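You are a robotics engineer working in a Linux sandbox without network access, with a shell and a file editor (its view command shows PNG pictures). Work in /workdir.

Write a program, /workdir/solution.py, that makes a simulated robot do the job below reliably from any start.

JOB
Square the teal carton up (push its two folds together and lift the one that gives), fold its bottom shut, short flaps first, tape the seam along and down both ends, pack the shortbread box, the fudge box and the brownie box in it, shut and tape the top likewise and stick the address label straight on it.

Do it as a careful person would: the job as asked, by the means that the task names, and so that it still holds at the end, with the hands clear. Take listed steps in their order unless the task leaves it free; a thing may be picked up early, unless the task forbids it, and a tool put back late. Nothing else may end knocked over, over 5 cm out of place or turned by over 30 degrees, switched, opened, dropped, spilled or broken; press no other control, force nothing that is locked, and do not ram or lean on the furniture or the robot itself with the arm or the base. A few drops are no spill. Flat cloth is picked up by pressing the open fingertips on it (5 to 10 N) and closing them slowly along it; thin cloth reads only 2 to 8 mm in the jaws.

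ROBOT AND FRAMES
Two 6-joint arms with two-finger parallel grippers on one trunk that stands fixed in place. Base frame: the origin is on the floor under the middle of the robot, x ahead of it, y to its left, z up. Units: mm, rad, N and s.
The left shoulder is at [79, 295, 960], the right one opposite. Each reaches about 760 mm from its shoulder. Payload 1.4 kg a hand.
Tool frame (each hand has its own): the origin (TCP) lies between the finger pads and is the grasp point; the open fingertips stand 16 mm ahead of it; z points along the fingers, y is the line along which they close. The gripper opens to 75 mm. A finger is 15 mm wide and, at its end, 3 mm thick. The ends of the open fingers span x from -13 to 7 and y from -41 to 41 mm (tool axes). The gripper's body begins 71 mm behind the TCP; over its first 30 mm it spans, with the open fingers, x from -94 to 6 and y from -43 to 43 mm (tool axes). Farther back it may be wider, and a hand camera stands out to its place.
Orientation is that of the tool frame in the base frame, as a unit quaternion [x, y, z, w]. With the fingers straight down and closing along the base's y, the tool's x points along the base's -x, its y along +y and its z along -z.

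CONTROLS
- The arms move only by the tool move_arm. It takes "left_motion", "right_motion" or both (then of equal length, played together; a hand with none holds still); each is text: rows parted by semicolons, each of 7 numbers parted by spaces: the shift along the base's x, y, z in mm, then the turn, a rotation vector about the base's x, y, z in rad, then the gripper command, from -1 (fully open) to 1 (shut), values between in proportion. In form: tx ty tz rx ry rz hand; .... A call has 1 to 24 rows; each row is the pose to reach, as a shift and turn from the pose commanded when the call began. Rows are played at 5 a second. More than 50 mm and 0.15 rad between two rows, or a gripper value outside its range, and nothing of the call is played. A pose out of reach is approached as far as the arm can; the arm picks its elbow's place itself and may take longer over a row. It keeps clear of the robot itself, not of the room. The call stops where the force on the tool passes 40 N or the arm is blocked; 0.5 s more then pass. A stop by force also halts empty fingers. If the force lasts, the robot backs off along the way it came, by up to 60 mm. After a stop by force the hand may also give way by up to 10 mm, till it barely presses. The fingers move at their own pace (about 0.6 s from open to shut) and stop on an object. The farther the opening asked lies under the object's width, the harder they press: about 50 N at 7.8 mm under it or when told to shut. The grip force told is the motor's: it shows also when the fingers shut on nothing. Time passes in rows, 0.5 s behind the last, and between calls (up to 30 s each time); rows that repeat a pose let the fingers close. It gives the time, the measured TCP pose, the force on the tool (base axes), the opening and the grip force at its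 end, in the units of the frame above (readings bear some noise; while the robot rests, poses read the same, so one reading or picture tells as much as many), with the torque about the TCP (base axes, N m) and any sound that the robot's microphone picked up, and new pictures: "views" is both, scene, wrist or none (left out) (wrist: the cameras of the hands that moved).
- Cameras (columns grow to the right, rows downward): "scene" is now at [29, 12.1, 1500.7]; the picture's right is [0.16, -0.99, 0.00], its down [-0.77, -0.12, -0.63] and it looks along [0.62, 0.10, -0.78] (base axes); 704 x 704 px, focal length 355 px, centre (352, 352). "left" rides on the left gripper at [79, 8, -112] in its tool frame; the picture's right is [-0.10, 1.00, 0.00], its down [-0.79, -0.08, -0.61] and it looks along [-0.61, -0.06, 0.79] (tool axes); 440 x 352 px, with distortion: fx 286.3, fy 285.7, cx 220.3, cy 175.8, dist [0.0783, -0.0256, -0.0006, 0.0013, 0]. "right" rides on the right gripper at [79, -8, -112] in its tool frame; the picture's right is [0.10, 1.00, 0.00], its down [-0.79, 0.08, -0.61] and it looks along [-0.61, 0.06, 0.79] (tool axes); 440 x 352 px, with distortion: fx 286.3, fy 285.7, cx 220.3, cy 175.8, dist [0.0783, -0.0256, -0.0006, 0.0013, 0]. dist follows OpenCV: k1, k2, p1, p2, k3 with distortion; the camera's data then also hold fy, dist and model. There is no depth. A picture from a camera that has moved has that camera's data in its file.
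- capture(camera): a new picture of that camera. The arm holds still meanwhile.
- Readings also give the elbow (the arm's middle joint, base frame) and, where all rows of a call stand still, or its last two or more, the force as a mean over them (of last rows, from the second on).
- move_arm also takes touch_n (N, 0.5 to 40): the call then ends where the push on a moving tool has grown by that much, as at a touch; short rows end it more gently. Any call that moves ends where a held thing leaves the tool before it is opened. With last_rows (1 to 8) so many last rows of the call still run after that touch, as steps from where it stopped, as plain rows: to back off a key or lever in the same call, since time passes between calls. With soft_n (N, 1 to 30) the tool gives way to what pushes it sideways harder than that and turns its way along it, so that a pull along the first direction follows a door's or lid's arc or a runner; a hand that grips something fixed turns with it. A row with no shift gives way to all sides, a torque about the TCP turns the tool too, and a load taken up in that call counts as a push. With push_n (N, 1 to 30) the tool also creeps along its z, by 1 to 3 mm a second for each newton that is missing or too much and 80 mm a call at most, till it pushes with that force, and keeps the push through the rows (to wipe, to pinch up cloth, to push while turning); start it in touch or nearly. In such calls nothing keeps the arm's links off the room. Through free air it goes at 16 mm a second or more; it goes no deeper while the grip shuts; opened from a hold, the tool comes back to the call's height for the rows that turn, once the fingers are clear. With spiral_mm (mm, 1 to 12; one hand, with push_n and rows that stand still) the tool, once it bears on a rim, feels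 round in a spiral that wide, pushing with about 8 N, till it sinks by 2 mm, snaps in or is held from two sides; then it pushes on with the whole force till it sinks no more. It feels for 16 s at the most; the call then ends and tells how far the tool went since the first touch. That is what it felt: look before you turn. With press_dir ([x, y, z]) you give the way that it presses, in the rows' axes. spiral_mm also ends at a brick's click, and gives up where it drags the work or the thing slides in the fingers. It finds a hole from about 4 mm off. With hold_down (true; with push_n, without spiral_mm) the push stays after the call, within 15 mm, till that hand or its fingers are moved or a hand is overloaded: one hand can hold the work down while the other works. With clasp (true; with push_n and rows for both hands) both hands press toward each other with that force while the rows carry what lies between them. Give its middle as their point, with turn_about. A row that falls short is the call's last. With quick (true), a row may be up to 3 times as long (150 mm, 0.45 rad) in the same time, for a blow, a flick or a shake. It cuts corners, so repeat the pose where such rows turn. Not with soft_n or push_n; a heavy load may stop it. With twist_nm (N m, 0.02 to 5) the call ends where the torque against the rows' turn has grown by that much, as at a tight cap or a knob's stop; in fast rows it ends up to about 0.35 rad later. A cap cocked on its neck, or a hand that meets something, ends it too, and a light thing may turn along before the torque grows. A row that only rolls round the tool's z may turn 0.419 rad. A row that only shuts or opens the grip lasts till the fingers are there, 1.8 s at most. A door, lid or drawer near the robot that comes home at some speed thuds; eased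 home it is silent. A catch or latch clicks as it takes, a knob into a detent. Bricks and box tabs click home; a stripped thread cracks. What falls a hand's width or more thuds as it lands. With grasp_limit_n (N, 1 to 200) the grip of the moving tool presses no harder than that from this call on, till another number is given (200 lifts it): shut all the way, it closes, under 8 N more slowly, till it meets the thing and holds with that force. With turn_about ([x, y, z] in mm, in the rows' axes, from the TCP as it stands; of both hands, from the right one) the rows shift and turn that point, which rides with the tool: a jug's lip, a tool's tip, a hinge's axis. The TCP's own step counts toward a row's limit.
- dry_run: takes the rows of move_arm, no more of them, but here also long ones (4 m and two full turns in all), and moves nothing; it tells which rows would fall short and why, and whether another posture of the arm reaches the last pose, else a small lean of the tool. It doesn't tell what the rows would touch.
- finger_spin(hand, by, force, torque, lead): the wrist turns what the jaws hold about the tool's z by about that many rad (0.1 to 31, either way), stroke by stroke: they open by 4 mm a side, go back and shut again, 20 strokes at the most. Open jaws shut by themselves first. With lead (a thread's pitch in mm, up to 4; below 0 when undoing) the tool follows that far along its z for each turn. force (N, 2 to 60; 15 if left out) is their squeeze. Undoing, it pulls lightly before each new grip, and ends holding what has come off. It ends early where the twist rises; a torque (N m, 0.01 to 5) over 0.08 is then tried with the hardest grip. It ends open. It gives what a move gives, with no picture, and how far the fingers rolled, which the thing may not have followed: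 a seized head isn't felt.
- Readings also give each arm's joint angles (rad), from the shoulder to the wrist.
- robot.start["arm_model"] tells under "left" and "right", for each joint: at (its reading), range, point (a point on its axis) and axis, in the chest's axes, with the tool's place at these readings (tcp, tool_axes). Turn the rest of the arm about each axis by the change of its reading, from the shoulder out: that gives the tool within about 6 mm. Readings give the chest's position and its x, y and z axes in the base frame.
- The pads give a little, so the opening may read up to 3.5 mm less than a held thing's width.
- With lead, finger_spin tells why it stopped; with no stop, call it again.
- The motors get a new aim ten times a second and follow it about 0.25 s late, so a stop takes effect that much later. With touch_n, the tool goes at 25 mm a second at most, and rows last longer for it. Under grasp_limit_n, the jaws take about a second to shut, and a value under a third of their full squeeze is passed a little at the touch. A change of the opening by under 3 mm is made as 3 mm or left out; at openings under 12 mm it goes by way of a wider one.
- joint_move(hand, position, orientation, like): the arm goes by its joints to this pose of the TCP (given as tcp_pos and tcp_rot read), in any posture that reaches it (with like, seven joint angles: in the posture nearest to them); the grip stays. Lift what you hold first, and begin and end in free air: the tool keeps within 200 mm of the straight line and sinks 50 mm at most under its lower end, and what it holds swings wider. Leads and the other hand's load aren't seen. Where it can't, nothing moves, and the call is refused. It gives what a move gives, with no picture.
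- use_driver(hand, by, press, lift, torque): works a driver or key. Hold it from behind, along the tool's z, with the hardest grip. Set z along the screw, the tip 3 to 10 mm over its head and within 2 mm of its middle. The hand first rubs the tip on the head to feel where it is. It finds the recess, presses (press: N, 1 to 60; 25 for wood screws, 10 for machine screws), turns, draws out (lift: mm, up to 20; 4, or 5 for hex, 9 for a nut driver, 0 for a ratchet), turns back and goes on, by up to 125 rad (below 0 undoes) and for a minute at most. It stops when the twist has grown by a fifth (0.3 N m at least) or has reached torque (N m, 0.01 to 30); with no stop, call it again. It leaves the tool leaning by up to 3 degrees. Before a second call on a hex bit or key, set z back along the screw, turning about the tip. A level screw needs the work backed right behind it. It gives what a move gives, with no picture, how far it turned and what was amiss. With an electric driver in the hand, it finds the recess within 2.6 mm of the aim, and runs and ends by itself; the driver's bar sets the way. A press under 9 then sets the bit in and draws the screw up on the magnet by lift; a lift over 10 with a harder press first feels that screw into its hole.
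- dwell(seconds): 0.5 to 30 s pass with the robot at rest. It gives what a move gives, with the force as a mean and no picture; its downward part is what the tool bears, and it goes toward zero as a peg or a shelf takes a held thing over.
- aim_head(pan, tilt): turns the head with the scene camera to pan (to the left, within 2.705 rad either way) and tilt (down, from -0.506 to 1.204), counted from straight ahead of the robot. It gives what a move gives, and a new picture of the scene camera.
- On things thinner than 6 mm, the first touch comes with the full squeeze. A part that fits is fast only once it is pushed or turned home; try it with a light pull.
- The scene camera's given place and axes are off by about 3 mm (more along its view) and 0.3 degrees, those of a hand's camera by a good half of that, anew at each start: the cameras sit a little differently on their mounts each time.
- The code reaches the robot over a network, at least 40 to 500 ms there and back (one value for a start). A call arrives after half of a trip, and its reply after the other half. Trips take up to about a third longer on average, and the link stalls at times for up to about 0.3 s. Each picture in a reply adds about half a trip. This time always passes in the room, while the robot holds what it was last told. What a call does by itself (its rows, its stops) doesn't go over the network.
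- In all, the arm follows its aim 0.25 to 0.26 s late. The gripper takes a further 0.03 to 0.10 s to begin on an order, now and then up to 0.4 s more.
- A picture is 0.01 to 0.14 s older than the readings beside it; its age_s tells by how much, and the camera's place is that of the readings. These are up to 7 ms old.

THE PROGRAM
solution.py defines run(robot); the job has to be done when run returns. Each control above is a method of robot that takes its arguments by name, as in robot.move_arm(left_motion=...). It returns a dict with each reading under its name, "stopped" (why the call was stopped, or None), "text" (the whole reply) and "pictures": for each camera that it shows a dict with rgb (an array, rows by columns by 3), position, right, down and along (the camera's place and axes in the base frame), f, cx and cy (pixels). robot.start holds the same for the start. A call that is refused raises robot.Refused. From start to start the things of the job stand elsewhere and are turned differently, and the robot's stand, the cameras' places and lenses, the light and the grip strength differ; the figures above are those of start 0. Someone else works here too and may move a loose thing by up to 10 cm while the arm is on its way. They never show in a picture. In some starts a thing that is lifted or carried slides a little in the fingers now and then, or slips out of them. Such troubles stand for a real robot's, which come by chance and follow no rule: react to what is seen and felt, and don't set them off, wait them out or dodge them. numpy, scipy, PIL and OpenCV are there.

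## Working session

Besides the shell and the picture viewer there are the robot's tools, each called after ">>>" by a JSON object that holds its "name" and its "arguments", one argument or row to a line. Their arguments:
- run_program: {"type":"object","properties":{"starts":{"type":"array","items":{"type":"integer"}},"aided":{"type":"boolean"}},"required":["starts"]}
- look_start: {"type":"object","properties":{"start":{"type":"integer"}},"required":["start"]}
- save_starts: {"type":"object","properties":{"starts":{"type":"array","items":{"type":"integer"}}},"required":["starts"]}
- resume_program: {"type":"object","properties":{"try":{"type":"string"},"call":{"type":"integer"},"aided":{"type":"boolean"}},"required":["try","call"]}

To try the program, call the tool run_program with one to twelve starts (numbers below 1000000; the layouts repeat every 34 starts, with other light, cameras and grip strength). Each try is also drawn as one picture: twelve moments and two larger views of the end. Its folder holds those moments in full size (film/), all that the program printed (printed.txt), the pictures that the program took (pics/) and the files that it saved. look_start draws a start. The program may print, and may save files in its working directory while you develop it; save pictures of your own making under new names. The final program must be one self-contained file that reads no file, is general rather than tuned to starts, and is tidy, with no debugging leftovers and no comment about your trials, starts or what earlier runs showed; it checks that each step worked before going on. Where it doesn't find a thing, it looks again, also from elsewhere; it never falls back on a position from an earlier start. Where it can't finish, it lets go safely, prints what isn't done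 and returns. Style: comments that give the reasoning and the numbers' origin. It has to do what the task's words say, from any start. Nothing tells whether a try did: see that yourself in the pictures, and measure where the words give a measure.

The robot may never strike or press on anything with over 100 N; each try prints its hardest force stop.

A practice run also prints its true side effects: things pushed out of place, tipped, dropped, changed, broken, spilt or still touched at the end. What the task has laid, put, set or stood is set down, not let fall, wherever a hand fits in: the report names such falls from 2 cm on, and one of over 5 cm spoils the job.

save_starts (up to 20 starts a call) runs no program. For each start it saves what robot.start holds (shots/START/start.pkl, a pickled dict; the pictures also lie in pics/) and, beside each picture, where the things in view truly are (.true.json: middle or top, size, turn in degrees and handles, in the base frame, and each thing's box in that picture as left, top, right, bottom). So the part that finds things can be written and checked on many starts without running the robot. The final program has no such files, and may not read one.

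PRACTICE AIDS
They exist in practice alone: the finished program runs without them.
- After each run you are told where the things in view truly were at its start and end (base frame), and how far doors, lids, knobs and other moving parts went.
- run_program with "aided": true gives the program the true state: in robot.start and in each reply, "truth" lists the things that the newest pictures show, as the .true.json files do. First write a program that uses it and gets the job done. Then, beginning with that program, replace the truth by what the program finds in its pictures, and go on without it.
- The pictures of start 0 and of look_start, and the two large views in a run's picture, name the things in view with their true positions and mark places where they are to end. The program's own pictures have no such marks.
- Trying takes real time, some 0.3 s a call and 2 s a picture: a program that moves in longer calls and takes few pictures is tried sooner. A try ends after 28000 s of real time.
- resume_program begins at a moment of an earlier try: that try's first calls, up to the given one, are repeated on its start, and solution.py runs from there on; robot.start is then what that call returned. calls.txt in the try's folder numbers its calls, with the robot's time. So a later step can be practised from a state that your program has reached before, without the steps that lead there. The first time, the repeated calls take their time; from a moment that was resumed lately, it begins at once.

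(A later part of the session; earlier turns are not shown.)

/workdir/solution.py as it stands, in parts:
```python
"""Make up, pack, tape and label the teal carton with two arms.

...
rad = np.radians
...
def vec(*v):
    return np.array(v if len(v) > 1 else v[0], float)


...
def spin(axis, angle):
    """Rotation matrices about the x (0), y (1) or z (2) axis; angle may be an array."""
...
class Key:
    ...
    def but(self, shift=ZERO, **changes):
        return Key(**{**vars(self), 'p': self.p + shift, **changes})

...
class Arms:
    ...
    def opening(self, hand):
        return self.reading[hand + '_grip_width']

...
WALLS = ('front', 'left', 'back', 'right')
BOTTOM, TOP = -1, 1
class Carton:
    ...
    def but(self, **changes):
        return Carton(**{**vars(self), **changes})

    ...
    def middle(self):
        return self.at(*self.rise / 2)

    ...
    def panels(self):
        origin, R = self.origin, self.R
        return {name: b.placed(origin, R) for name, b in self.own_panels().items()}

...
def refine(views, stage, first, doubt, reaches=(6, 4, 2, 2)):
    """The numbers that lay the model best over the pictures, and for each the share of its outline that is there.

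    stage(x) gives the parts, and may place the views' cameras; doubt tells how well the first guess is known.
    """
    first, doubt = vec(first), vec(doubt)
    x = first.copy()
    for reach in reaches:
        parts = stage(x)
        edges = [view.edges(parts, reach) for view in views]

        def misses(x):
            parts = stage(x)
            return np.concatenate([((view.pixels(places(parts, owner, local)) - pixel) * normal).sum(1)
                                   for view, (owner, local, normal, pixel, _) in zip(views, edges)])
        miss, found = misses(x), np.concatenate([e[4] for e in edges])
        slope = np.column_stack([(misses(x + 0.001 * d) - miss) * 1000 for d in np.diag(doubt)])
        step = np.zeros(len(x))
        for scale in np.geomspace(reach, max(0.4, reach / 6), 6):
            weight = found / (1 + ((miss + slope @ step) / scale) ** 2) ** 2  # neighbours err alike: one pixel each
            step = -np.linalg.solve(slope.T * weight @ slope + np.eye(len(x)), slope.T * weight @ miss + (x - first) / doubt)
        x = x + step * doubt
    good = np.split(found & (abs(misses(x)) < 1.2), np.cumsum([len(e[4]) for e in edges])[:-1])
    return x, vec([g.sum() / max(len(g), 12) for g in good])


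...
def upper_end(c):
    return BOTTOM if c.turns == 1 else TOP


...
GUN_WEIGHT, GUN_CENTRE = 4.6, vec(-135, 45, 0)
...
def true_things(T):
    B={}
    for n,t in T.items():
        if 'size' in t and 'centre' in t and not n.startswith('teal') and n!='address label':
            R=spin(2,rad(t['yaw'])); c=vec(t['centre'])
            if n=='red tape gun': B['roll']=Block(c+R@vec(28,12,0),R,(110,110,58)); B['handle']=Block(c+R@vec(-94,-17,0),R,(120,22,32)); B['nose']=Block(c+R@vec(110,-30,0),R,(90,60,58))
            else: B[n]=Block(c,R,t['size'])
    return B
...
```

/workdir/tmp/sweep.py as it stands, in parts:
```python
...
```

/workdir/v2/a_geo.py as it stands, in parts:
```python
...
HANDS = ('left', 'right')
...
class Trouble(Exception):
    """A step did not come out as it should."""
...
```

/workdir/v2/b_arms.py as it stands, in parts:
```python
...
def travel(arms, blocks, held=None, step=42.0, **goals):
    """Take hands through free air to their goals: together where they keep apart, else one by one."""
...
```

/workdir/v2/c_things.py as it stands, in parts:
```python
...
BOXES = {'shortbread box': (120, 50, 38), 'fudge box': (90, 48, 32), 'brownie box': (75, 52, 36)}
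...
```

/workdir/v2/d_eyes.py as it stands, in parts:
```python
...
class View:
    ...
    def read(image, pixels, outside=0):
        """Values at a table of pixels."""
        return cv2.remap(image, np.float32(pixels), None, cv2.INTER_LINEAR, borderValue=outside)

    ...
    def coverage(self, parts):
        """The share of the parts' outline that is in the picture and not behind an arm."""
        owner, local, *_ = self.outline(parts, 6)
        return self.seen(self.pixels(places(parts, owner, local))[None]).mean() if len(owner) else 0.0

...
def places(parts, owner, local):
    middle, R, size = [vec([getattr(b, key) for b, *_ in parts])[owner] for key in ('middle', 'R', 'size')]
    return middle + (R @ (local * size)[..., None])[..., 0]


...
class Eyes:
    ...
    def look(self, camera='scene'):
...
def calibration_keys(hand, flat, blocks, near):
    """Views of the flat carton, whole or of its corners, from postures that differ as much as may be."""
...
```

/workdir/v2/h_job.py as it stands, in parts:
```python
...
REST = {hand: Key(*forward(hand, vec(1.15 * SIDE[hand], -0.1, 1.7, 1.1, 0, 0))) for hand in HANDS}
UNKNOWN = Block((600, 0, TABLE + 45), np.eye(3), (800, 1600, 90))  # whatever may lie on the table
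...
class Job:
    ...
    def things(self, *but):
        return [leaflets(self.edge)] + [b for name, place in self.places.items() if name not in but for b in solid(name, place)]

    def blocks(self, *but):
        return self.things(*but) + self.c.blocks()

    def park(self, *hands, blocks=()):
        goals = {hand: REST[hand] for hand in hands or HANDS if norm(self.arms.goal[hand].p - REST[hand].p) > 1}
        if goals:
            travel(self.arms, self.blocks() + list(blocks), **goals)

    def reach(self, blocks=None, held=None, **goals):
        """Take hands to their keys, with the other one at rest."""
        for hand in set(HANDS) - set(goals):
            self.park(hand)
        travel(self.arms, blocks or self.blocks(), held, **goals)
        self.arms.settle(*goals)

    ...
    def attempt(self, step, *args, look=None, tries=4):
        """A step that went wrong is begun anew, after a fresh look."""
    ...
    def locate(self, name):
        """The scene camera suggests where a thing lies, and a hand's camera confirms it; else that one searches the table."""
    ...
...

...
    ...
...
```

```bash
                break
            guesses = [g for g in find(view, name, self.edge)[:1] if g[1] > 0.35 and norm(g[0] - guess) > 10] + guesses
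        raise Trouble('the %s was not found' % name)

    def look_again(self, hand, name):
        """From just before the grip, where the arm's errors are nearly those of the grip itself."""
        model, view = LOOKS[name][0], self.eyes.look(hand)
        place, share = fit(view, model, self.places[name], 20, 0.15)
        if share < 0.45:
            raise Trouble('the %s has moved' % name)
        self.places[name] = place

    def see_carton(self, *states):
        """Find the carton near where it should be, in the likeliest of these states."""
        states = states or [self.c]
        self.park(blocks=[b for c in states for b in c.blocks()])
        view = self.eyes.look()
        for span, turn in ((30, 0.2), (140, 0.7)):
            self.c, share = max((fit_carton(view, c, span, turn) for c in states), key=lambda found: found[1])
            if share > 0.65:
                return
        if share < 0.4:
            self.c = states[0]
            raise Trouble('the carton does not look as it should')

    def carton_unmoved(self):
        seen, share = fit_carton(self.eyes.look(), self.c, 12, 0.05)
        if share < 0.4 or norm(seen.middle - self.c.middle) > 10:
            raise Trouble('the carton has moved')

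    def find_flat(self):
        travel(self.arms, [UNKNOWN], **REST)
        view = self.eyes.look()
        self.edge = table_edge(view)
        found = find(view, 'carton', self.edge)
        if not found or found[0][1] < 0.5:
            raise Trouble('the flat carton was not found')
        self.c = flat_at(*found[0][0])
        return view

    def calibrate(self):
        """The hands are read up to 6 degrees off; their cameras' views of the flat carton tell by how much."""
        views = [self.find_flat()]
        for near in (False, True):
            blocks = self.things() + [UNKNOWN.placed(-40 * near * Z, np.eye(3))]
            for hand in HANDS:
                for key in calibration_keys(hand, self.c, blocks, near):
                    self.reach(blocks, **{hand: key})
                    views.append(self.eyes.look(hand))
            self.c, shares = self.eyes.calibrate(views, self.c)
            views = views[:1] + [view for view, share in zip(views[1:], shares[1:]) if share > 0.3]
        self.park(blocks=blocks)
        self.carton_unmoved()
        if min(sum(view.camera == hand for view in views) for hand in HANDS) < 5:
            raise Trouble('the hands\' cameras disagree')

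    def survey(self):
        self.arms.robot.aim_head(pan=-0.1, tilt=1.0)
        self.attempt(self.calibrate, look=self.find_flat, tries=3)
        for place, share in find(self.eyes.look(), 'tray', self.edge)[:1]:
            self.places['tray'] = place
        for name in ('tape gun', 'label', *BOXES):
            self.locate(name)
        # The standing carton needs 160 mm all round, and the gun's nose comes 120 mm nearer when that is turned.
        gun, feeder = self.places['tape gun'][1], self.places['label'][1]
        self.station = vec(min(max(self.edge + 150, 470), self.edge + DEPTH - 140), np.clip((gun + feeder) / 2 + 10, -215, -80), STATION_YAW)

    # ---- making room

    def slide(self, hand, keys, force):
        """Press on a thing and draw it along; card on the table rubs with some 0.4 of the load."""
        way = keys[-1].p - keys[0].p
        pull = 0.4 * force * way / (norm(way) + 8)
        self.arms.move(8, **{hand: [keys[0], keys[0].but(force=-force * Z)] + [k.but(force=pull - force * Z) for k in keys[1:]]})
        self.arms.move(12, **{hand: [keys[-1].but(force=-force * Z), keys[-1], keys[-1].but(40 * Z)]})

    def flat_stages(self, to):
        start, end = [vec(*c.middle[:2], c.yaw) for c in (self.c, to)]
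        return [flat_at(*place) for place in np.linspace(start, end, 5)]

    def slide_flat(self, to):
        stages = self.flat_stages(to)
        hand, keys, _ = plan_press([c.middle for c in stages], [c.yaw - self.c.yaw for c in stages], 75, self.things(), [(-1.2, 1.2)])
        self.reach(**{hand: keys[0].but(40 * Z)})
        self.carton_unmoved()
        self.slide(hand, keys, 9)
        self.see_carton(to)

    def draw_nearer(self, name):
        """A box beyond the jaws' reach is drawn toward the robot by its top."""
        def points():
            box = box_at(name, *self.places[name])
            return [box.at(0, 0, box.size[2] / 2) - gone * X for gone in np.linspace(0, 40, 4)]
        hand, keys, _ = plan_press(points(), [0] * 4, 44, self.things(name), [(-0.35, 0.35)])
        before = points()[0]
        self.reach(**{hand: keys[0].but(40 * Z)})
        self.look_again(hand, name)
        self.slide(hand, [k.but(points()[0] - before) for k in keys], 6)
        self.locate(name)

    def grab(self, hand, name, grip_of):
        """Take a box with 15 N, which doesn't dent it, and lift it just clear of the others."""
        self.reach(**{hand: grip_of(box_at(name, *self.places[name])).but(50 * Z)})
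        self.look_again(hand, name)
        grip = grip_of(box_at(name, *self.places[name]))
        self.arms.move(10, **{hand: [grip.but(40 * Z), grip]})
        self.arms.move(options=dict(grasp_limit_n=15), **{hand: [grip.but(width=0)] * 7})
        self.hold(hand, BOXES[name][1], name)
        self.arms.move(12, **{hand: grip.but(40 * Z, width=0, weight=1.0)})
        self.hold(hand, BOXES[name][1], name)

    def relay(self, name, keep_clear):
        """Put a box out of the way, if possible where the right hand can take it for packing."""
        blocks, corner = self.blocks(name), (self.edge, self.places['tape gun'][1] - 40)
        plan = plan_relay(box_at(name, *self.places[name]), name, blocks, corner, keep_clear)
        if not plan:
            return self.draw_nearer(name)
        _, hand, way, v, spot = plan
        self.grab(hand, name, lambda box: pick_key(box, way, *v))
        put = box_key(spot, way, *v[:2]).but(weight=1.0)
        travel(self.arms, blocks, {hand: box_held(spot, put)}, **{hand: put.but(45 * Z)})
        self.arms.move(8, **{hand: [put, put.but(weight=0, force=-Z)]})
        self.hold(hand, BOXES[name][1], name)
        free = put.but(weight=0, width=75)
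        self.arms.move(15, **{hand: [free] * 4 + [free.but(50 * Z)]})
        self.places[name] = vec(*spot.middle[:2], azimuth(spot.R[:, 0]))
        return self.look_again(hand, name)

    def gun_room(self):
        """What the gun sweeps when it is turned."""
        x, y, yaw = self.places['tape gun']
        return [b for a in np.linspace(yaw, rad(70), 4) for b in solid('tape gun', (x, y, a))]

    def make_room(self):
        """The flat carton is laid where both hands get at it, and no box stays where it is going to move."""
        x, y, _ = self.station
        gun = self.places['tape gun']
        flat = flat_at(min(x, 480), max(gun[1] + 298, y - 75), -np.pi / 2)
        # Beside the flat carton the hands need 60 mm on the left and 90 in front; behind the standing one they don't reach.
        keep_clear = disc((x, y, TABLE), 170, 200) + self.gun_room() + [
            Block(flat.middle + vec(-35, 0, 0), np.eye(3), (350, 460, 200)), Block((x + 150, y, TABLE), np.eye(3), (300, 320, 200))]

        def meets(name, blocks):
            box = box_at(name, *self.places[name])
            outline = vec([box.at(x, y, 0) for x in np.linspace(-0.5, 0.5, 4) * box.size[0] for y in (-26, 26)]) * (1, 1, 0) + TABLE * Z
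            return min(b.distance(outline).min() for b in blocks) < 4
        for _ in range(12):
            laid = norm(self.c.middle - flat.middle) < 16 and abs(self.c.yaw - flat.yaw) < rad(6)
            swept = [] if laid else [Block(c.middle, c.R, (362, 255, 200)) for c in self.flat_stages(flat)[1:]]
            in_way = [name for name in BOXES if swept and meets(name, swept)]
            if not laid and not in_way:
                self.attempt(self.slide_flat, flat)
                continue
            name = next((name for name in in_way + list(BOXES) if meets(name, swept + keep_clear)), None)
            if not name:
                return
            self.attempt(self.relay, name, swept + keep_clear, look=lambda: self.locate(name))
        raise Trouble('there is no room for the carton')

    # ---- squaring up

    def take_flap(self, c, keys, lift):
        """Under the edge of the upper bottom flap there is a gap of 5 mm: the lower finger feels for it and wedges it up."""
        arms, R = self.arms, keys['right'][0].R
        ahead, edge, normal = c.R[:, 1], flap_edge(c, 0), raised(c, lift)[1]

        def low(p, force=ZERO, width=PRY_WIDTH):
            return lower_finger(p, R, width, force)

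        def tip():
            return arms.pose('right')[0] - low(ZERO).p
        hold, top = keys['left'][1], edge + 12 * ahead + CARD * Z
        arms.move(20, left=hold.but(10 * Z, force=ZERO), right=low(top + 12 * Z))
        arms.move(6, left=hold, right=[low(top), low(top - 3 * Z, -1.5 * Z)])
        # Where the finger meets the flap's face gives the height; where it then meets its edge, the distance.
        up = (tip() - top)[2]
        start = (edge - 12 * ahead) * (1, 1, 0) + (TABLE + CARD + up) * Z
        arms.move(10, right=[low(top + (up + 8) * Z), low(start + 16 * Z), low(start)])
        arms.move(5, right=low(start + 20 * ahead - (tip() - start)[2] * Z))
        p = tip()
        shift = ((p - edge) @ ahead) * ahead + up * Z
        arms.move(5, right=[low(p, 2 * ahead), low(p + 3 * Z, 2.5 * ahead + Z)])
        angles = rad(np.arange(0, 60, 0.5))
        heights = [flap_edge(c, a) @ normal for a in angles]
        for _ in range(10):
            angle = np.interp((tip() - shift) @ normal, heights, angles)
            if angle > rad(27):
                break
            push = max(arms.push('right') @ normal + 2, 3.5)
            arms.move(right=[low(shift + flap_edge(c, angle) + (6 + 26 * angle) * R[:, 2], push * normal)] * 2)
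        shift -= 2 * Z
        bend, further, loose, *deeper = [k.but(shift) for k in keys['right'][3:]]
        shutting = [low(shift + flap_edge(c, angle) + 20 * R[:, 2], 5 * normal, width) for width in (PRY_WIDTH, 18, 4)]
        arms.move(6, dict(grasp_limit_n=45), right=shutting + [bend] * 4)
        self.hold('right', CARD, 'flap')
        # Held bent for a moment, the flap stays up, and the jaws can go deeper.
        arms.move(10, right=further)
        arms.wait(3)
        arms.move(12, right=[loose.but(width=0)] * 2 + [loose] * 2)
        arms.move(12, right=deeper + [deeper[-1].but(width=0)] * 5)
        self.hold('right', CARD, 'flap')

    def square(self):
        """The left hand pushes its fold toward the other one, which the right hand lifts by the flap next to it."""
        arms, c = self.arms, self.c
        pick, swing, side, *_ = plan_square(c, self.things())
        keys, dip, skew = pick_flap_keys(c, pick, side), *swing[3:5]
        self.reach(**{hand: k[0] for hand, k in keys.items()})
        self.carton_unmoved()
        self.take_flap(c, keys, pick[2])
        keys, off = swing_keys(c, swing, side), arms.goal['left'].but(force=ZERO)
        first = keys['left'][0].but(force=ZERO)
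        arms.move(12, left=[off, off.but(40 * Z)], right=keys['right'][0].but(force=ZERO, torque=ZERO))
        arms.move(left=[first.but(40 * Z), first.but(10 * Z)])
        arms.move(8, left=[first, first.but(force=-4 * Z)])
        arms.move(10, **keys)
        self.hold('right', CARD, 'flap')
        # The folds spring back, so they are bent well past square and held there.
        self.c = c = swing_stages(c, swing)[-1]
        keys, off = overbend_keys(c, dip, skew, side), arms.goal['left'].but(force=ZERO)
        arms.move(10, left=off, right=keys[0])
        arms.move(left=[off.but(10 * Z - 45 * off.R[:, 2]), off.but(60 * Z - 130 * off.R[:, 2])])
        self.park('left')
        arms.move(10, right=keys[1:])
        arms.wait(8)
        self.c = c = c.but(shear=np.pi / 2)
        key = flap_key(c, dip, skew, side)
        arms.move(10, right=key)
        self.hold('right', CARD, 'flap')
        self.stand(key, dip, skew, side)

    def stand(self, key, dip, skew, side):
        arms, (x, y, yaw) = self.arms, self.station
        to = self.c.but(turns=1, yaw=yaw + np.pi).moved_to(vec(x, y))
        keys = stand_keys(self.c, key, to, dip, skew, side)[0]
        arms.move(25, right=keys[:-1])
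        arms.move(8, right=keys[-1])
        key = keys[-1].but(force=ZERO, width=50)
        arms.move(15, right=[key.but(width=0), key.but(width=30), key, key.but(-90 * key.R[:, 2])])
        # Half a turn later the carton looks the same, but the flap that was held is now that of the near wall.
        self.c = folded(to.but(yaw=yaw).moved_to(to.middle), ['front'], -0.7 * dip)
        self.see_carton()

    # ---- folding

    def grip_flap(self, hand, keys):
        self.reach(**{hand: keys[0]})
        self.carton_unmoved()
        self.arms.move(15, dict(grasp_limit_n=45), **{hand: keys[1:2] + keys[2:3] * 5})
        self.hold(hand, CARD, 'flap')

    def centre(self):
        """The standing carton is drawn to the station by a flap."""
        to = self.c.but(yaw=self.station[2]).moved_to(self.station)
        for _ in range(3):
            if norm(self.c.middle - to.middle) < 20 and abs(self.c.yaw - to.yaw) < rad(4):
                return
            hand, keys, *_ = plan_drag(self.c, to, self.things())
            self.grip_flap(hand, keys)
            self.arms.move(12, **{hand: keys[3:9]})
            self.arms.move(15, **{hand: [keys[9]] * 2 + keys[10:]})
            self.c = to.but(flaps=self.c.flaps)
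            self.see_carton()

    def bend(self, wall):
        """A flap keeps 0.58 of the angle at which it was held for some seconds."""
        hand, keys, _, v = plan_bend(self.c, wall, self.things())
        self.grip_flap(hand, keys)
        self.arms.move(12, **{hand: keys[3:8]})
        self.arms.wait(4 if wall in HANDS else 9)
        self.hold(hand, CARD, 'flap')
        self.arms.move(15, **{hand: [keys[8], keys[9], keys[9], keys[10]]})
        self.c = folded(self.c, [wall], 0.58 * v[2])
        self.see_carton()

    def fold_short(self):
        """Both short flaps are pushed far into the carton, so that they come to rest level."""
        arms, c = self.arms, self.c
        v = plan_short(c, self.things())[0]
        self.reach(**{hand: short_key(c, hand, 0, 0, v) for hand in HANDS})
        self.carton_unmoved()
        push, aim, lever = np.full(2, SHORT_NM * 1000 / LEVER), np.full(2, rad(42)), np.full(2, LEVER)
        arms.move(10, **{hand: [short_key(c, hand, rad(24), 0, v), short_key(c, hand, aim[0], 0.8 * push[0], v)] for hand in HANDS})
        for turn in range(20):
            angle, reach = np.transpose([short_state(c, hand, arms.pose(hand)[0]) for hand in HANDS])
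            if angle.min() > OVERBENT - rad(5):
                break
            if angle.mean() < rad(60):  # so far the pushes are mostly level, and any difference would slide the carton
                angle[:] = angle.mean()
            push = np.clip(push + 4 * (aim - angle) * (turn > 0), 2, 9)
            aim, lever = np.minimum(angle + rad(13), OVERBENT), np.clip(lever + (LEVER - reach) / 2, 42, 75)
            arms.move(10, **{hand: short_key(c, hand, aim[i], push[i], v, lever[i]) for i, hand in enumerate(HANDS)})
        arms.wait(8)
        keys = {hand: [short_key(c, hand, rad(a), 0, v) for a in (125, 100, 70)] for hand in HANDS}
        arms.move(20, **{hand: k + [k[-1].but(70 * Z)] for hand, k in keys.items()})
        if angle.min() < rad(110):
            raise Trouble('a short flap did not go down')
        self.c = folded(c, HANDS, np.pi / 2)
        self.see_carton()

    def fold(self):
        self.attempt(self.centre)
        for wall in HANDS:
            self.attempt(self.bend, wall)
        self.attempt(self.fold_short)
        self.attempt(self.centre)
        for wall in long_walls(self.c)[::-1]:
            self.attempt(self.bend, wall)

    # ---- taping

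    def pivot_gun(self, yaw):
        before = self.places['tape gun']
        self.reach(right=plan_pivot(before, yaw, self.blocks('tape gun'))[0][0].but(70 * Z, width=48))
        self.look_again('right', 'tape gun')
        keys = plan_pivot(self.places['tape gun'], yaw, self.blocks('tape gun'))[0]
        self.arms.move(15, right=[keys[0].but(up * Z, width=48) for up in (50, 0)])
        self.arms.jaws('right', 0, grasp_limit_n=200)
        self.hold('right', HANDLE.size[1], 'tape gun')
        self.arms.move(20, right=keys)
        self.arms.jaws('right', 48)
        self.arms.move(right=keys[-1].but(80 * Z, width=48))
        self.places['tape gun'] = vec(*self.places['tape gun'][:2], yaw)

    def see_grip(self):
        """How the gun lies in the jaws: it may slide along and across them and turn about their line."""
        view, (tip, R) = self.eyes.look('right'), self.arms.pose('right')

        def grip(v):
            return WORK_GRIP[0] + (v[0], 0, v[1]), spin(1, v[2]) @ WORK_GRIP[1]

        def stage(v):
            G = R @ grip(v)[1].T
            return gun_parts(tip - G @ grip(v)[0], G)
        v, shares = refine([view], stage, ZERO, (5, 4, 0.06), (30, 20, 12, 8), 2.5)
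        self.grip = WORK_GRIP
        return v, shares

    def take_gun(self):
        place = self.places['tape gun']
        yaw = work_yaw(place, self.blocks('tape gun'))
        if abs(yaw - place[2]) > rad(8):
            self.pivot_gun(yaw)
        self.reach(right=gun_key(*gun_at(*self.places['tape gun'])).but(80 * Z, width=48, weight=0))
        self.look_again('right', 'tape gun')
        key = gun_key(*gun_at(*self.places['tape gun']))
        self.arms.move(15, right=[key.but(up * Z, width=48, weight=0) for up in (50, 0)])
        self.arms.jaws('right', 0, grasp_limit_n=200)
        self.hold('right', HANDLE.size[1], 'tape gun')
        self.arms.move(18, right=[key.but(weight=2.5)] + [key.but(up * Z) for up in (10, 20, 100)])
        self.hold('right', HANDLE.size[1], 'tape gun')
        self.grip = WORK_GRIP

    def put_gun(self):
        key = gun_key(*gun_at(*self.places['tape gun']), self.grip)
        travel(self.arms, self.blocks('tape gun'), {'right': gun_held(self.grip)}, right=key.but(80 * Z))
        self.arms.move(10, right=[key.but(10 * Z), key, key.but(weight=0)])
        free = key.but(width=48, weight=0)
        self.arms.move(20, right=[free] * 3 + [free.but(90 * Z)])
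        self.grip = None

    def shut_long(self):
        """The left hand's two fingertips press both long flaps down, and keep them there."""
        keys = [seam_key(self.c, 60, rad(50), 0, rad(angle)) for angle in (40, 52, 64, 76, 90)]
        travel(self.arms, self.blocks('tape gun'), left=keys[0].but(40 * Z, force=ZERO))
        self.arms.move(10, left=keys[0].but(force=ZERO))
        self.arms.move(8, left=keys)
        self.c = folded(self.c, WALLS, np.pi / 2)
        seen, share = fit_carton(self.eyes.look(), self.c, 20, 0.1)
        if share < 0.4:
            raise Trouble('the long flaps are not shut')
        self.c = seen

    def run_tape(self):
        """Up the right end, along the seam and down the left end; the roller's touches tell where the faces are."""
        arms, c, things = self.arms, self.c, self.things('tape gun')
        roller, first, press = Roller(arms, c, self.grip), rad(85), -5 * Z
        for gap in (15, 6):
            roller.go(-WALL - gap, -LEG, first, free='xz')
        roller.go(-WALL, -LEG, first, 3.5 * X, 'z')
        start = roller.place()[0]
        roller.go(start, -25, first, 3.5 * X, 'z')
        roller.go(start, -2, first, 3.5 * X)
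        # It is lifted round the corner, since pressing on that would push the carton away.
        roller.go(start - 1, -2, first)
        for x, z, force in ((0, 18, ZERO), (16, 18, ZERO), (16, ROLLER, press / 2), (16, ROLLER, press)):
            roller.go(start + x, z, first + x / 460, force, 'x')
        for x, pitch in ((-75, 95), (-45, 105)):
            roller.go(x, ROLLER, rad(pitch), press, 'x')
        # The tape holds the flaps now; the left hand makes way, and steadies the carton against the tape's pull.
        off = arms.goal['left'].but(force=ZERO)
        arms.move(8, left=[off, off.but(30 * Z)])
        steady = plan_steady(c, things)[0]
        off = steady.but(force=ZERO)
        travel(arms, things + c.blocks(), left=off.but(25 * Z))
        arms.move(6, left=[off, steady])
        end = start + 2 * WALL
        for x, pitch in ((0, rad(118)), (45, rad(132)), (85, LAST_PITCH), (end - 18, LAST_PITCH)):
            roller.go(x, ROLLER, pitch, press, 'x')
        top = roller.place()[2] - ROLLER
        for x, z, free in ((-18, 15, 'x'), (4, 15, 'xz'), (4, -3, 'xz')):
            roller.go(end + x, top + z, LAST_PITCH, free=free)
        roller.go(end, top - 3, LAST_PITCH, -2.5 * X, 'z')
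        end = roller.place()[0]
        for z, free in ((-3, 'z'), (-25, ''), (2 - LEG, '')):
            roller.go(end, top + z, LAST_PITCH, -4 * X, free)
        # Tipping the gun back brings its blade onto the tape.
        roller.heard = ''
        for pitch in rad([138, 130, 122, 114, 106]):
            roller.go(end, top + 2 - LEG, pitch, -4 * X)
            if 'snap' in roller.heard:
                break
        roller.go(end + 10, -LEG, pitch + rad(8))
        roller.go(WALL + 40, -LEG, pitch + rad(8))
        roller.go(WALL + 40, 60, rad(110), step=15)
        roller.go(-200, 70, rad(80), step=25)
        arms.move(left=[off, off.but(30 * Z)])
        self.park('left')

    def tape(self):
        self.gun_home = self.places['tape gun'] if self.gun_home is None else self.gun_home
        self.attempt(self.take_gun, look=lambda: self.locate('tape gun'))
        ready = tape_key(self.c, vec(-WALL - 50, 0, -LEG), rad(80))
        travel(self.arms, self.blocks('tape gun'), {'right': gun_held()}, right=ready)
        self.see_grip()
        self.shut_long()
        self.run_tape()
        self.put_gun()
        self.see_carton()

    def put_gun_back(self):
        self.attempt(self.pivot_gun, self.gun_home[2], look=lambda: self.locate('tape gun'))

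    # ---- turning over and packing

    def turn_over(self):
        for _ in range(4):
            c = self.c
            to = c.but(turns=3).moved_to(c.middle)
            keys = plan_upend(c, to, -8 * (c.turns == 1), self.things())[0]
            self.reach(**{hand: k[0] for hand, k in keys.items()})
            self.carton_unmoved()
            self.arms.move(8, **{hand: k[1:3] for hand, k in keys.items()})
            self.arms.move(5, **{hand: k[3] for hand, k in keys.items()})
            self.arms.wait(3)
            self.arms.move(5, **{hand: k[4] for hand, k in keys.items()})
            self.arms.move(8, **{hand: k[5:] for hand, k in keys.items()})
            self.see_carton(*[c.but(turns=turns).moved_to(c.middle) for turns in (3, 0, 2, 1)])
            if self.c.turns == 3:
                return
        raise Trouble('the carton did not turn over')

    def pack_box(self, name):
        arms, c = self.arms, self.c
        ends = [-self.packed['fudge box']] if name == 'brownie box' else [1, -1]
        for _ in range(4):
            box = box_at(name, *self.places[name])
            (take, end), v, margin = plan_pack(c, box, name, ends, self.things(name))
            if margin.min() > 8:
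                break
            self.relay(name, disc(c.middle, 150, 400))
        self.grab('right', name, lambda box: pack_grip(box, name, take, *v))
        keys = [k.but(weight=1.0) for k in pack_keys(c, name, end, *v)]
        travel(arms, self.blocks(name), {'right': box_held(box, pack_grip(box, name, take, *v))}, right=keys[0])
        arms.settle('right')
        arms.move(10, right=keys[1:])
        self.hold('right', box.size[1], name)
        keys = [k.but(weight=0, width=box.size[1] + 7) for k in keys[::-1]]
        arms.move(12, right=keys[:1] * 4 + keys[1:])
        del self.places[name]
        self.packed[name] = end
        self.see_carton()

    def pack(self):
        self.attempt(self.centre)
        for name in BOXES:
            self.attempt(self.pack_box, name, look=lambda: (self.see_carton(), self.locate(name)))

    # ---- labelling

    def take_label(self):
        self.locate('label')
        label = label_at(*self.places['label'])
        side, dip, _ = plan_label(label, self.c, self.things())
        key = pinch_key(label, side, dip)
        self.reach(left=key.but(-40 * key.R[:, 2]))
        self.arms.move(8, left=key)
        self.arms.jaws('left', 0, grasp_limit_n=200)
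        self.arms.move(6, left=peel_keys(label, key))
        return side

    def stick_label(self):
        side = self.attempt(self.take_label)
        keys = lay_keys(self.c, side, LAYING)
        self.reach(held={'left': vec([[0, 0, z, 25] for z in (25, 60)])}, left=keys[0])
        self.arms.move(5, left=keys[1:])
        keys = [k.but(width=10) for k in lay_keys(self.c, side, ((78, 8), (100, 10), (120, 50)))]
        self.arms.move(5, left=keys[:1] * 3 + keys[1:])
        self.smooth_label()

    def smooth_label(self):
        place = label_place(self.c)
        points = [place.at(x, 0, 0) for x in (30, 0, -30)]
        hand, keys, _ = plan_press(points, [0] * 3, 26, self.things(), [(self.c.yaw - 0.3, self.c.yaw + 0.3)], ['left'])
        self.reach(**{hand: keys[0].but(30 * Z)})
        for key in keys:
            self.arms.move(8, **{hand: [key.but(15 * Z), key, key.but(force=-6 * Z), key.but(force=-6 * Z), key, key.but(15 * Z)]})
        self.see_carton()

    def steps(self):
        return [('look the table over', self.survey), ('make room', self.make_room), ('square the carton up', self.square),
                ('fold the bottom', self.fold), ('tape the bottom', self.tape), ('turn the carton over', self.turn_over),
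                ('pack the boxes', self.pack), ('fold the top', self.fold), ('tape the top', self.tape),
                ('put the tape gun back', self.put_gun_back), ('stick the label on', self.stick_label)]
E
cat > tmp/sweep.py <<'E'
"""planning-only run of the Job on the layouts: perfect arms, believed = true"""
import sys,traceback
exec(open('/workdir/tmp/lib2.py').read())
class Fake:
    def __init__(s,n):
        s.start=pickle.load(open(f'/workdir/shots/{n}/start.pkl','rb')); s.t=0
        s.P={h:(vec(s.start[h+'_tcp_pos']),Rotation.from_quat(s.start[h+'_tcp_rot']).as_matrix(),-1) for h in SIDE}
    def rep(s):
        r={'stopped':None,'text':'heard snap'}
        for h,(p,R,g) in s.P.items():
            q,_=inverse(h,p+16*R[:,2],R); k=SIDE[h]
            if s.arms and s.arms.pending.get(h) is not None: q=s.arms.pending[h]
            r.update({h+'_tcp_pos':p,h+'_tcp_rot':Rotation.from_matrix(R).as_quat(),h+'_grip_width':37.5*(1-g),h+'_joint angles':[-k*q[0],q[1],0,q[2],q[3],k*q[4]+np.pi/2,-k*q[5]]})
        return r
    arms=None
    def move_arm(s,**kw):
        for h in SIDE:
            if h+'_motion' in kw:
                rows=kw[h+'_motion'].split(';'); v=vec([float(x) for x in rows[-1].split()]); p,R,g=s.P[h]; s.P[h]=(p+v[:3],from_vector(v[3:6])@R,v[6])
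        s.t+=0.8+len(rows)/5
        return s.rep()
    def __getattr__(s,k): return lambda **kw:s.rep()
_play=Arms.play
def play(s,rows,o): s.pending={**getattr(s,'pending',{}),**{h:solve(h,[r[-1][3]])[0][0] for h,r in rows.items()}}; s.robot.arms=s; _play(s,rows,o)
Arms.play=play
LOG=[]
def spy(name,pick):
    f=globals()[name]
    def g(*a,**k):
        r=f(*a,**k); m=pick(r,a)
        if m is not None: LOG.append((name[5:9],m))
        return r
    globals()[name]=g
mn=lambda m:int(np.min(m))
spy('plan_square',lambda r,a:min(mn(r[3]),mn(r[4]))); spy('plan_bend',lambda r,a:mn(r[2])); spy('plan_short',lambda r,a:mn(r[1])); spy('plan_upend',lambda r,a:mn(r[1])); spy('plan_steady',lambda r,a:mn(r[1]))
spy('plan_pack',lambda r,a:mn(r[2])); spy('plan_press',lambda r,a:mn(r[2])); spy('plan_label',lambda r,a:mn(r[2])); spy('plan_pivot',lambda r,a:mn(r[1]))
spy('plan_relay',lambda r,a:r and '%s%s>%s:%d'%(a[1][0],r[1][0].upper(),I(r[4].middle[:2]),r[0]))
class Dry(Job):
    def setup(s,n):
        C,B=layout(n); T=LAY[n]; s.edge=T['swirl lollipop']['centre'][0]-158; s.c=C; yn=T['swirl lollipop']['centre'][1]-463; yn=yn-60*(yn%50!=45)
        s.true={k:vec(*B[k].middle[:2],azimuth(B[k].R[:,0])) for k in BOXES}; t=T['address label']; s.true['label']=vec(*t['centre'][:2],rad(t['yaw']+90))
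        rng=np.random.default_rng(n); s.true['tape gun']=vec(s.edge+220,min(yn-373+rng.uniform(-15,15),C.y-365),rad(5+rng.uniform(-12,12))); s.places['tray']=vec(s.edge+220,yn+463,0); s.yn=yn
    def calibrate(s):
        travel(s.arms,[UNKNOWN],**REST)
        for near in (0,1):
            blocks=s.things()+[UNKNOWN.placed(-40*near*Z,np.eye(3))]
            for h in HANDS:
                for k in calibration_keys(h,s.c,blocks,near) if FULL else []: s.reach(blocks,**{h:k})
    def locate(s,name):
        p=s.places.pop(name,None); p=s.true[name] if p is None else p
        s.park(blocks=[UNKNOWN])
        if FULL: s.look_at(*p[:2],200+1.2*LOOKS[name][3])
        s.places[name]=p
    def draw_nearer(s,name): Job.draw_nearer(s,name); s.places[name]=s.places[name]-(38,0,0)
    def look_again(s,*a): pass
    def carton_unmoved(s): pass
    def hold(s,*a): pass
    def see_grip(s): pass
    def see_carton(s,*st):
        st=st or [s.c]; s.park(blocks=[b for c in st for b in c.blocks()]); s.c=st[0]
    def take_flap(s,c,keys,lift): s.arms.move(**{h:k[1:] for h,k in keys.items()})
    def attempt(s,step,*a,**k): return step(*a)
Eyes.look=lambda s,c='scene':None
find=lambda *a:[]; fit_carton=lambda v,c,*a:(c,1)
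args=sys.argv[1:]; FULL='full' in args; upto=int(([a[2:] for a in args if a.startswith('to')]+[99])[0])
for n in [int(a) for a in args if a.isdigit()]:
    LOG.clear(); job=Dry(Fake(n)); job.setup(n); t=time.time(); end='ok'
    try:
        for i,(name,step) in enumerate(job.steps()[:upto]): step(); LOG.append(('|',''))
    except Trouble as e: end='FAIL %s %s'%(e,[(f.name,f.lineno) for f in traceback.extract_tb(e.__traceback__)][1:-1])
    print(n,'e%d y%d'%(job.edge,job.yn),I(job.station[:2]),' '.join('%s%s'%(a if a!='rela' else '',b) for a,b in LOG if a=='|' or not isinstance(b,int) or b<12 or a=='pres'),end,'%ds/%ds'%(job.arms.robot.t,time.time()-t),flush=True)
E
export OMP_NUM_THREADS=1 OPENBLAS_NUM_THREADS=1; timeout 500 python3 tmp/sweep.py full 24
```

```text
<string>:987: RuntimeWarning: Mean of empty slice.
numpy/_core/_methods.py:136: RuntimeWarning: invalid value encountered in divide
  ret = um.true_divide(
Traceback (most recent call last):
  File "/workdir/tmp/sweep.py", line 69, in <module>
    for i,(name,step) in enumerate(job.steps()[:upto]): step(); LOG.append(('|',''))
                                                        ~~~~^^
  File "<string>", line 1758, in survey
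  File "/workdir/tmp/sweep.py", line 62, in attempt
    def attempt(s,step,*a,**k): return step(*a)
                                       ~~~~^^^^
  File "/workdir/tmp/sweep.py", line 48, in calibrate
    for k in calibration_keys(h,s.c,blocks,near) if FULL else []: s.reach(blocks,**{h:k})
             ~~~~~~~~~~~~~~~~^^^^^^^^^^^^^^^^^^^
  File "<string>", line 987, in calibration_keys
ValueError: attempt to get argmin of an empty sequence
```

```bash
cd /workdir; python3 - <<'E'
s=open('v2/h_job.py').read()
a=s.index('    def calibrate(self):'); b=s.index('        # The standing carton needs 160 mm')
s=s[:a]+'''    def calibrate(self, views, blocks, near):
        """The hands are read up to 6 degrees off; their cameras' views of the flat carton tell by how much."""
        for hand in HANDS:
            for key in calibration_keys(hand, self.c, blocks, near):
                self.reach(blocks, **{hand: key})
                views.append(self.eyes.look(hand))
        self.park(blocks=blocks)
        self.carton_unmoved()
        self.c, shares = self.eyes.calibrate(views, self.c)
        views[1:] = [view for view, share in zip(views[1:], shares[1:]) if share > 0.3]
        if min(sum(view.camera == hand for view in views) for hand in HANDS) < 3:
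            raise Trouble('the hands\\' cameras disagree')

    def survey(self):
        self.arms.robot.aim_head(pan=-0.1, tilt=1.0)
        views = [self.find_flat()]
        self.calibrate(views, self.things() + [UNKNOWN], False)
        for place, _ in find(views[0], 'tray', self.edge)[:1]:
            self.places['tray'] = place
        for name in ('label', *BOXES, 'tape gun'):
            self.locate(name)
        self.calibrate(views, self.blocks(), True)
'''+s[b:]
s=s.replace("('look the table over', self.survey)","('look the table over', lambda: self.attempt(self.survey, look=self.find_flat, tries=3))")
open('v2/h_job.py','w').write(s)
s=open('tmp/sweep.py').read()
a=s.index('    def calibrate(s):'); b=s.index('    def locate(s,name)')
s=s[:a]+'''    def find_flat(s): travel(s.arms,[UNKNOWN],**REST)
    def calibrate(s,v,blocks,near):
        for h in HANDS:
            for k in calibration_keys(h,s.c,blocks,near) if FULL else []: s.reach(blocks,**{h:k})
'''+s[b:]
open('tmp/sweep.py','w').write(s)
E
export OMP_NUM_THREADS=1 OPENBLAS_NUM_THREADS=1; timeout 500 python3 tmp/sweep.py full 24 2>&1 | tail -5
```

```text
24 e290 y-55 470,-109 | bR>430,167:14 | | shor2 | | | pack-24 sR>370,-373:90 pack-222 fL>350,87:67 pack-2 bL>370,127:90 | bend9 | | | pres27 | ok 1049s/45s
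```

```bash
cd /workdir; cat > v2/z_dev.py <<'E'

import pickle,traceback,builtins
np.set_printoptions(precision=2,suppress=True,linewidth=170)
I=lambda v: ','.join('%d'%round(x) for x in np.ravel(v))
MARK=None; UPTO=99
LOGF=open('log.txt','a'); JOB=[None]; LOOKED=[]; TRUTH={}
def log(*a): builtins.print('%d'%JOB[0].arms.robot.n,*a,file=LOGF,flush=True)
class Count:
    def __init__(s,r,n=0): s.r=r; s.n=n; s.start=r.start; s.Refused=r.Refused
    def __getattr__(s,k):
        def f(**kw):
            s.n+=1; r=getattr(s.r,k)(**kw); h=[l for l in r['text'].splitlines() if l.startswith('heard')]
            if h and 'rip' not in h[0] or r.get('stopped'): log('   !',r.get('stopped'),*h)
            if r.get('truth') is not None and k=='capture': TRUTH.clear(); TRUTH.update({t['name']:t for t in r['truth']})
            return r
        return f
CLS={'Key':Key,'Block':Block,'Carton':Carton}
def pack(o):
    if isinstance(o,dict): return {k:pack(v) for k,v in o.items()}
    if isinstance(o,list): return [pack(v) for v in o]
    if type(o).__name__ in CLS: return ('@',type(o).__name__,vars(o))
    return o
def unpack(o):
    if isinstance(o,dict): return {k:unpack(v) for k,v in o.items()}
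    if isinstance(o,list): return [unpack(v) for v in o]
    if isinstance(o,tuple) and len(o)==3 and isinstance(o[0],str) and o[0]=='@': x=object.__new__(CLS[o[1]]); x.__dict__.update(o[2]); return x
    return o
def state(job):
    return pack({'arms':{k:v for k,v in vars(job.arms).items() if k not in('robot','reading')},'job':{k:v for k,v in vars(job).items() if k not in('arms','eyes')},'error':job.eyes.error,'reading':{k:v for k,v in job.arms.reading.items() if k.startswith(('left_','right_'))}})
OPP={'front':'back','back':'front','left':'right','right':'left'}
def true_carton(T,c0):
    out=[]
    for swap in (0,1):
        c=c0.but(); P={}; name=lambda w: OPP[w] if swap else w
        for n,t in T.items():
            w=n.split()
            if not n.startswith('teal carton') or 'centre' not in t: continue
            if n.endswith('flap'): k=(TOP if w[3]=='top' else BOTTOM),name(w[2]); c.flaps[k]=rad(t['now']); P[k]=t['centre']
            elif n.endswith('wall'): c.shear=rad(180-t['now'] if w[2]=='back' else t['now']); P[name(w[2])]=t['centre']
            elif n=='teal carton': P[name('front')]=t['centre']
        def res(v):
            B=c.but(x=v[0],y=v[1],yaw=v[2]).panels()
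            return np.r_[np.ravel([B[k].middle[:2]-p[:2] for k,p in P.items()]),0.01*(v[0]-c0.x),0.01*(v[1]-c0.y),3*(v[2]-c0.yaw)]
        r=least_squares(res,[c.x,c.y,c.yaw]); out.append((r.cost+50*abs(r.x[2]-c0.yaw),c.but(x=r.x[0],y=r.x[1],yaw=r.x[2])))
    return min(out,key=lambda o:o[0])[1]
def tell(c):
    e=upper_end(c); return '%s y%.0f t%d s%.0f f%s'%(I(c.middle[:2]),np.degrees(c.yaw),c.turns,np.degrees(c.shear),I(np.degrees([c.flaps[e if c.turns%2 else BOTTOM,w] for w in WALLS])))
def true_place(name):
    T=TRUTH
    if name in BOXES and name in T: return I([*T[name]['centre'],T[name]['yaw'],T[name].get('tilt',0)])
    if name=='label' and 'address label' in T: t=T['address label']; return I([*t['centre'],t['yaw']+90])
    if name=='tape gun' and 'red tape gun' in T: t=T['red tape gun']; return I([*(vec(t['centre'])+spin(2,rad(t['yaw']))@(GUN_CENTRE-vec(-141,46,0))),t['yaw']])
def wrapf(owner,name,after=None,before=None):
    f=getattr(owner,name) if owner else globals()[name]
    def g(*a,**k):
        if before: before(*a,**k)
        r=f(*a,**k)
        if after: after(r,*a,**k)
        return r
    setattr(owner,name,g) if owner else globals().__setitem__(name,g)
def looked(v,eyes,cam='scene'):
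    LOOKED.append(dict(n=eyes.arms.robot.n,cam=cam,truth=dict(TRUTH),state=pickle.dumps(state(JOB[0])),pic={k:(cv2.imencode('.png',np.asarray(x))[1] if k=='rgb' else x) for k,x in eyes.arms.reading['pictures'][cam].items()}))
    pickle.dump(LOOKED[-1],open('look_%04d.pkl'%LOOKED[-1]['n'],'wb')); LOOKED.clear()
wrapf(Eyes,'look',looked)
wrapf(Eyes,'calibrate',lambda r,e,*a: log('calib',tell(r[0]),'true',tell(true_carton(TRUTH,r[0])),I(100*r[1]),e.error['scene'][:3].round(1),*[np.degrees(e.arms.zero[h]).round(1) for h in HANDS]))
wrapf(None,'fit_carton',lambda r,v,c,span,turn: log('  carton',span,'%.2f'%r[1],tell(r[0]),'true',tell(true_carton(TRUTH,r[0]))))
wrapf(None,'fit',lambda r,v,m,around,span,turn: span in(20,30) and log('  fit',v.camera,span,I([*r[0][:2],np.degrees(r[0][2])]),'%.2f %.2f'%(r[1],v.coverage(m(*r[0])))))
placed=lambda name: name in JOB[0].places and I([*JOB[0].places[name][:2],np.degrees(JOB[0].places[name][2])])
wrapf(Job,'locate',lambda r,j,name: log('locate',name,placed(name),'true',true_place(name)))
wrapf(Job,'look_again',lambda r,j,h,name: log('again',h,name,placed(name),'true',true_place(name)))
wrapf(Job,'hold',before=lambda j,h,w,what: log('  hold',what,j.arms.opening(h)))
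wrapf(Job,'see_grip',lambda r,j: log('grip',r))
wrapf(Roller,'go',lambda r,s,x,z,p,*a,**k: log('  roll %d,%d,%d'%(x,z,np.degrees(p)),I(s.place()),*[l[6:] for l in s.arms.reading['text'].splitlines() if l.startswith('heard')]))
for nm in 'slide_flat draw_nearer relay take_flap stand centre bend fold_short pivot_gun take_gun put_gun shut_long run_tape pack_box take_label smooth_label let_go'.split():
    if hasattr(Job,nm): wrapf(Job,nm,before=lambda j,*a,nm=nm: log(nm.upper(),*[x for x in a if isinstance(x,str)]))
for nm,pick in dict(plan_square=lambda r:(I(r[3]),I(r[4])),plan_bend=lambda r:(r[0],I(r[2])),plan_short=lambda r:I(r[1]),plan_upend=lambda r:I(r[1]),plan_steady=lambda r:I(r[1]),plan_pack=lambda r:(r[0],I(r[2])),plan_label=lambda r:(r[0],I(r[2])),plan_relay=lambda r:r and (int(r[0]),r[1],r[2],r[3].round(2).tolist(),I(r[4].middle))).items():
    wrapf(None,nm,lambda r,*a,nm=nm,pick=pick,**k: log('  ',nm,pick(r)))
def print(*a,**k):
    builtins.print(*a,**k)
    if JOB[0]: log('PRINT',*a)
def run(robot):
    first=0
    if MARK is None: job=Job(Count(robot))
    else:
        n,first,st=pickle.loads(MARK); st=unpack(st); r=Count(robot,n); r.start={**st['reading'],**robot.start}
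        job=Job(r); job.arms.__dict__.update(st['arms']); job.__dict__.update(st['job']); job.eyes.error=st['error']
    JOB[0]=job; done=[]
    try:
        if 'prelude' in globals(): prelude(job)
        for i,(name,step) in enumerate(job.steps()):
            if first<=i<UPTO:
                log('=====',i,name,job.arms.reading.get('clock')); step(); done.append('%d:%d'%(i+1,job.arms.robot.n))
                pickle.dump((job.arms.robot.n,i+1,state(job)),open('mark_%d.pkl'%(i+1),'wb'))
    except Exception as e:
        print('TROUBLE',repr(e),[(f.name,f.lineno) for f in traceback.extract_tb(e.__traceback__) if f.name not in('g','<lambda>','run','attempt')])
    print(*done)
    job.arms.robot.aim_head(pan=0,tilt=-0.5)
E
cat > tmp/mk.sh <<'E'
#!/bin/bash
# mk.sh [upto] [markfile] [extra]
cd /workdir; cat v2/[a-h]_*.py v2/z_dev.py $3 > solution.py
echo "UPTO=${1:-99}" >> solution.py
if [ -n "$2" ]; then python3 -c "print('MARK=%r'%open('$2','rb').read())" >> solution.py; fi
python3 -m py_compile solution.py
E
chmod +x tmp/mk.sh; tmp/mk.sh 4
export OMP_NUM_THREADS=1 OPENBLAS_NUM_THREADS=1; nohup python3 tmp/sweep.py $(seq 0 2 33) > tmp/sw0.txt 2>&1 &
nohup python3 tmp/sweep.py $(seq 1 2 33) > tmp/sw1.txt 2>&1 &
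sleep 560; cat tmp/sw0.txt tmp/sw1.txt | sort -n | cut -c1-330
```

```text
0 e340 y-55 490,-85 | pres39 bL>380,156:55 | | | stea8 | | pack-98 sR>420,-344:65 pack-68 fR>420,-344:82 pack5 bR>420,-324:90 | shor4 bend9 | | | labe4 pres27 | ok 910s/43s
1 e290 y-155 470,-195 | pres39 sR>350,-508:59 pres22 bR>330,72:54 | squa8 | | | | pack11 | | | | labe11 pres19 | ok 841s/38s
2 e240 y-55 470,-93 | bL>280,201:-10 pres39 sL>400,141:45 | | | | | pack-4 sL>340,-279:87 pack-27 fR>340,-319:90 pack3 bR>340,-319:90 | bend5 | | | labe11 pres28 | ok 924s/47s
3 e190 y-205 450,-215 | pres32 bR>390,50:40 pres39 sR>270,30:84 fL>290,110:-51 | squa-5 | | | | pack6 sL>290,-30:78 | bend9 | | | pres19 | ok 908s/47s
4 e240 y-55 470,-92 | bR>280,-455:-2 pres39 | | | | | pack-95 sR>320,-295:90 pack-102 fR>320,-295:87 | bend5 | | | pres28 | ok 859s/42s
5 e340 y-205 490,-215 | pres39 fL>520,11:57 pres22 bR>380,-9:28 | squa-11 FAIL a pose is out of the left arm's reach [('square', 1906), ('reach', 1645), ('travel', 501), ('move', 313)] 90s/10s
6 e290 y-155 470,-206 | pres25 bR>330,-547:28 | squa6 | | FAIL a pose is out of the left arm's reach [('tape', 2124), ('shut_long', 2063), ('travel', 510), ('move', 313)] 269s/19s
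7 e290 y-205 470,-215 | sL>370,66:86 pres27 bR>330,-574:27 | squa-9 | | FAIL a pose is out of the left arm's reach [('tape', 2124), ('shut_long', 2063), ('travel', 510), ('move', 313)] 299s/23s
8 e340 y-155 490,-209 | pres39 fR>400,-513:58 pres20 bR>500,67:23 | squa4 | | FAIL a pose is out of the left arm's reach [('tape', 2124), ('shut_long', 2063), ('travel', 510), ('move', 313)] 305s/21s
9 e190 y-105 450,-152 | pres32 bR>270,150:34 pres39 sL>230,250:-111 | | | | | pack-54 sR>270,-410:61 pack-2 fL>270,-10:90 | bend5 | | | pres24 | ok 915s/46s
10 e290 y-155 470,-215 | pres39 bR>330,-537:37 | squa5 | | FAIL a pose is out of the left arm's reach [('tape', 2124), ('shut_long', 2063), ('travel', 510), ('move', 313)] 268s/20s
11 e190 y-55 450,-102 | bR>250,181:22 pres39 fL>370,141:50 | | | | | pack-127 sR>290,-339:75 pack4 fL>370,121:90 | bend5 | stea11 | | pres28 | ok 886s/46s
12 e340 y-205 490,-215 | pres39 sL>420,31:59 pres24 bR>380,-589:63 | squa-11 FAIL a pose is out of the left arm's reach [('square', 1906), ('reach', 1645), ('travel', 501), ('move', 313)] 86s/9s
13 e190 y-205 450,-215 | pres32 bR>230,-550:33 pres39 fR>250,30:63 | squa0 | | | | | bend9 | | | pres19 | ok 851s/37s
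14 e240 y-155 470,-202 | pres31 bR>280,-540:33 pres39 sL>320,120:90 fL>440,100:44 | squa8 | | FAIL a pose is out of the left arm's reach [('tape', 2124), ('shut_long', 2063), ('travel', 510), ('move', 313)] 319s/25s
15 e340 y-155 490,-198 | pres39 fR>400,-515:52 pres22 bR>560,65:22 | squa3 | | FAIL a pose is out of the left arm's reach [('tape', 2124), ('shut_long', 2063), ('travel', 510), ('move', 313)] 307s/20s
16 e240 y-155 470,-215 | bR>340,114:44 pres39 sL>440,134:2 fR>280,-546:41 | squa7 | | FAIL a pose is out of the left arm's reach [('tape', 2124), ('shut_long', 2063), ('travel', 510), ('move', 313)] 324s/23s
17 e240 y-105 470,-178 | bR>280,-505:26 pres39 | | | | | pack-45 sR>300,-365:90 pack-82 fR>360,135:82 | | | | pres21 | ok 869s/40s
18 e240 y-105 470,-165 | bR>400,71:22 pres39 | | | | | pack-43 sR>340,-409:90 pack-65 fL>320,151:76 | | | | pres22 | ok 855s/40s
19 e290 y-55 470,-108 | fR>350,-410:56 pres22 bL>430,150:3 | | shor3 | | | pack-108 sR>370,-290:69 pack-4 bL>370,130:90 | bend9 | | | pres27 | ok 884s/45s
20 e190 y-105 450,-147 | bR>230,95:32 pres39 sL>370,115:73 | | | | | pack-12 fL>330,135:84 | bend5 | | | labe11 pres25 | ok 869s/44s
21 e190 y-105 450,-150 | bR>330,170:47 pres39 sL>250,90:75 | | | | | pack-44 fL>270,-10:69 | bend5 | | | labe11 pres24 | ok 872s/44s
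22 e240 y-155 470,-203 | bR>280,-564:16 pres39 fR>440,76:74 | squa2 | | FAIL a pose is out of the left arm's reach [('tape', 2124), ('shut_long', 2063), ('travel', 510), ('move', 313)] 293s/22s
23 e340 y-205 490,-215 | pres39 sL>420,51:90 pres21 pres26 bR>380,-569:30 | squa-11 FAIL a pose is out of the left arm's reach [('square', 1906), ('reach', 1645), ('travel', 501), ('move', 313)] 100s/11s
24 e290 y-55 470,-109 | bR>430,167:14 | | shor2 | | | pack-24 sR>370,-373:90 pack-222 fL>350,87:67 pack-2 bL>370,127:90 | bend9 | | | pres27 | ok 868s/43s
25 e240 y-155 470,-212 | pres31 bR>280,-538:25 pres39 | squa6 | | FAIL a pose is out of the left arm's reach [('tape', 2124), ('shut_long', 2063), ('travel', 510), ('move', 313)] 286s/21s
26 e240 y-5 470,-80 | bR>280,-418:-3 pres39 sL>300,202:26 fL>280,302:1 | | | | | pack9 pack-48 fR>320,-278:90 | bend5 | | | labe11 pres29 | ok 879s/46s
27 e290 y-155 470,-204 | sL>370,118:86 fL>490,78:44 pres25 bR>330,-542:17 | squa6 | | FAIL a pose is out of the left arm's reach [('tape', 2124), ('shut_long', 2063), ('travel', 510), ('move', 313)] 309s/26s
28 e240 y-105 470,-190 | bR>280,-483:23 pres39 | squa0 | | | | pack-74 sL>320,-23:90 pack-67 fR>360,77:88 | | | | pres20 | ok 867s/46s
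29 e190 y-105 450,-150 | bR>230,-531:17 pres45 | | | | | pack-72 fL>310,109:90 | bend5 | | | labe11 pres24 | ok 857s/45s
30 e340 y-55 490,-102 | pres39 pres18 bL>440,144:-13 | | | stea11 | | pack-38 sL>400,-276:30 pack-138 fL>540,104:8 pack-28 fL>540,104:25 pack-27 fR>420,-376:82 pack-8 bR>420,-376:89 | shor1 bend9 | | | pres26 | ok 975s/53s
31 e290 y-205 470,-215 | pres39 bR>330,-605:24 | squa-10 | | FAIL a pose is out of the left arm's reach [('tape', 2124), ('shut_long', 2063), ('travel', 510), ('move', 313)] 267s/21s
```

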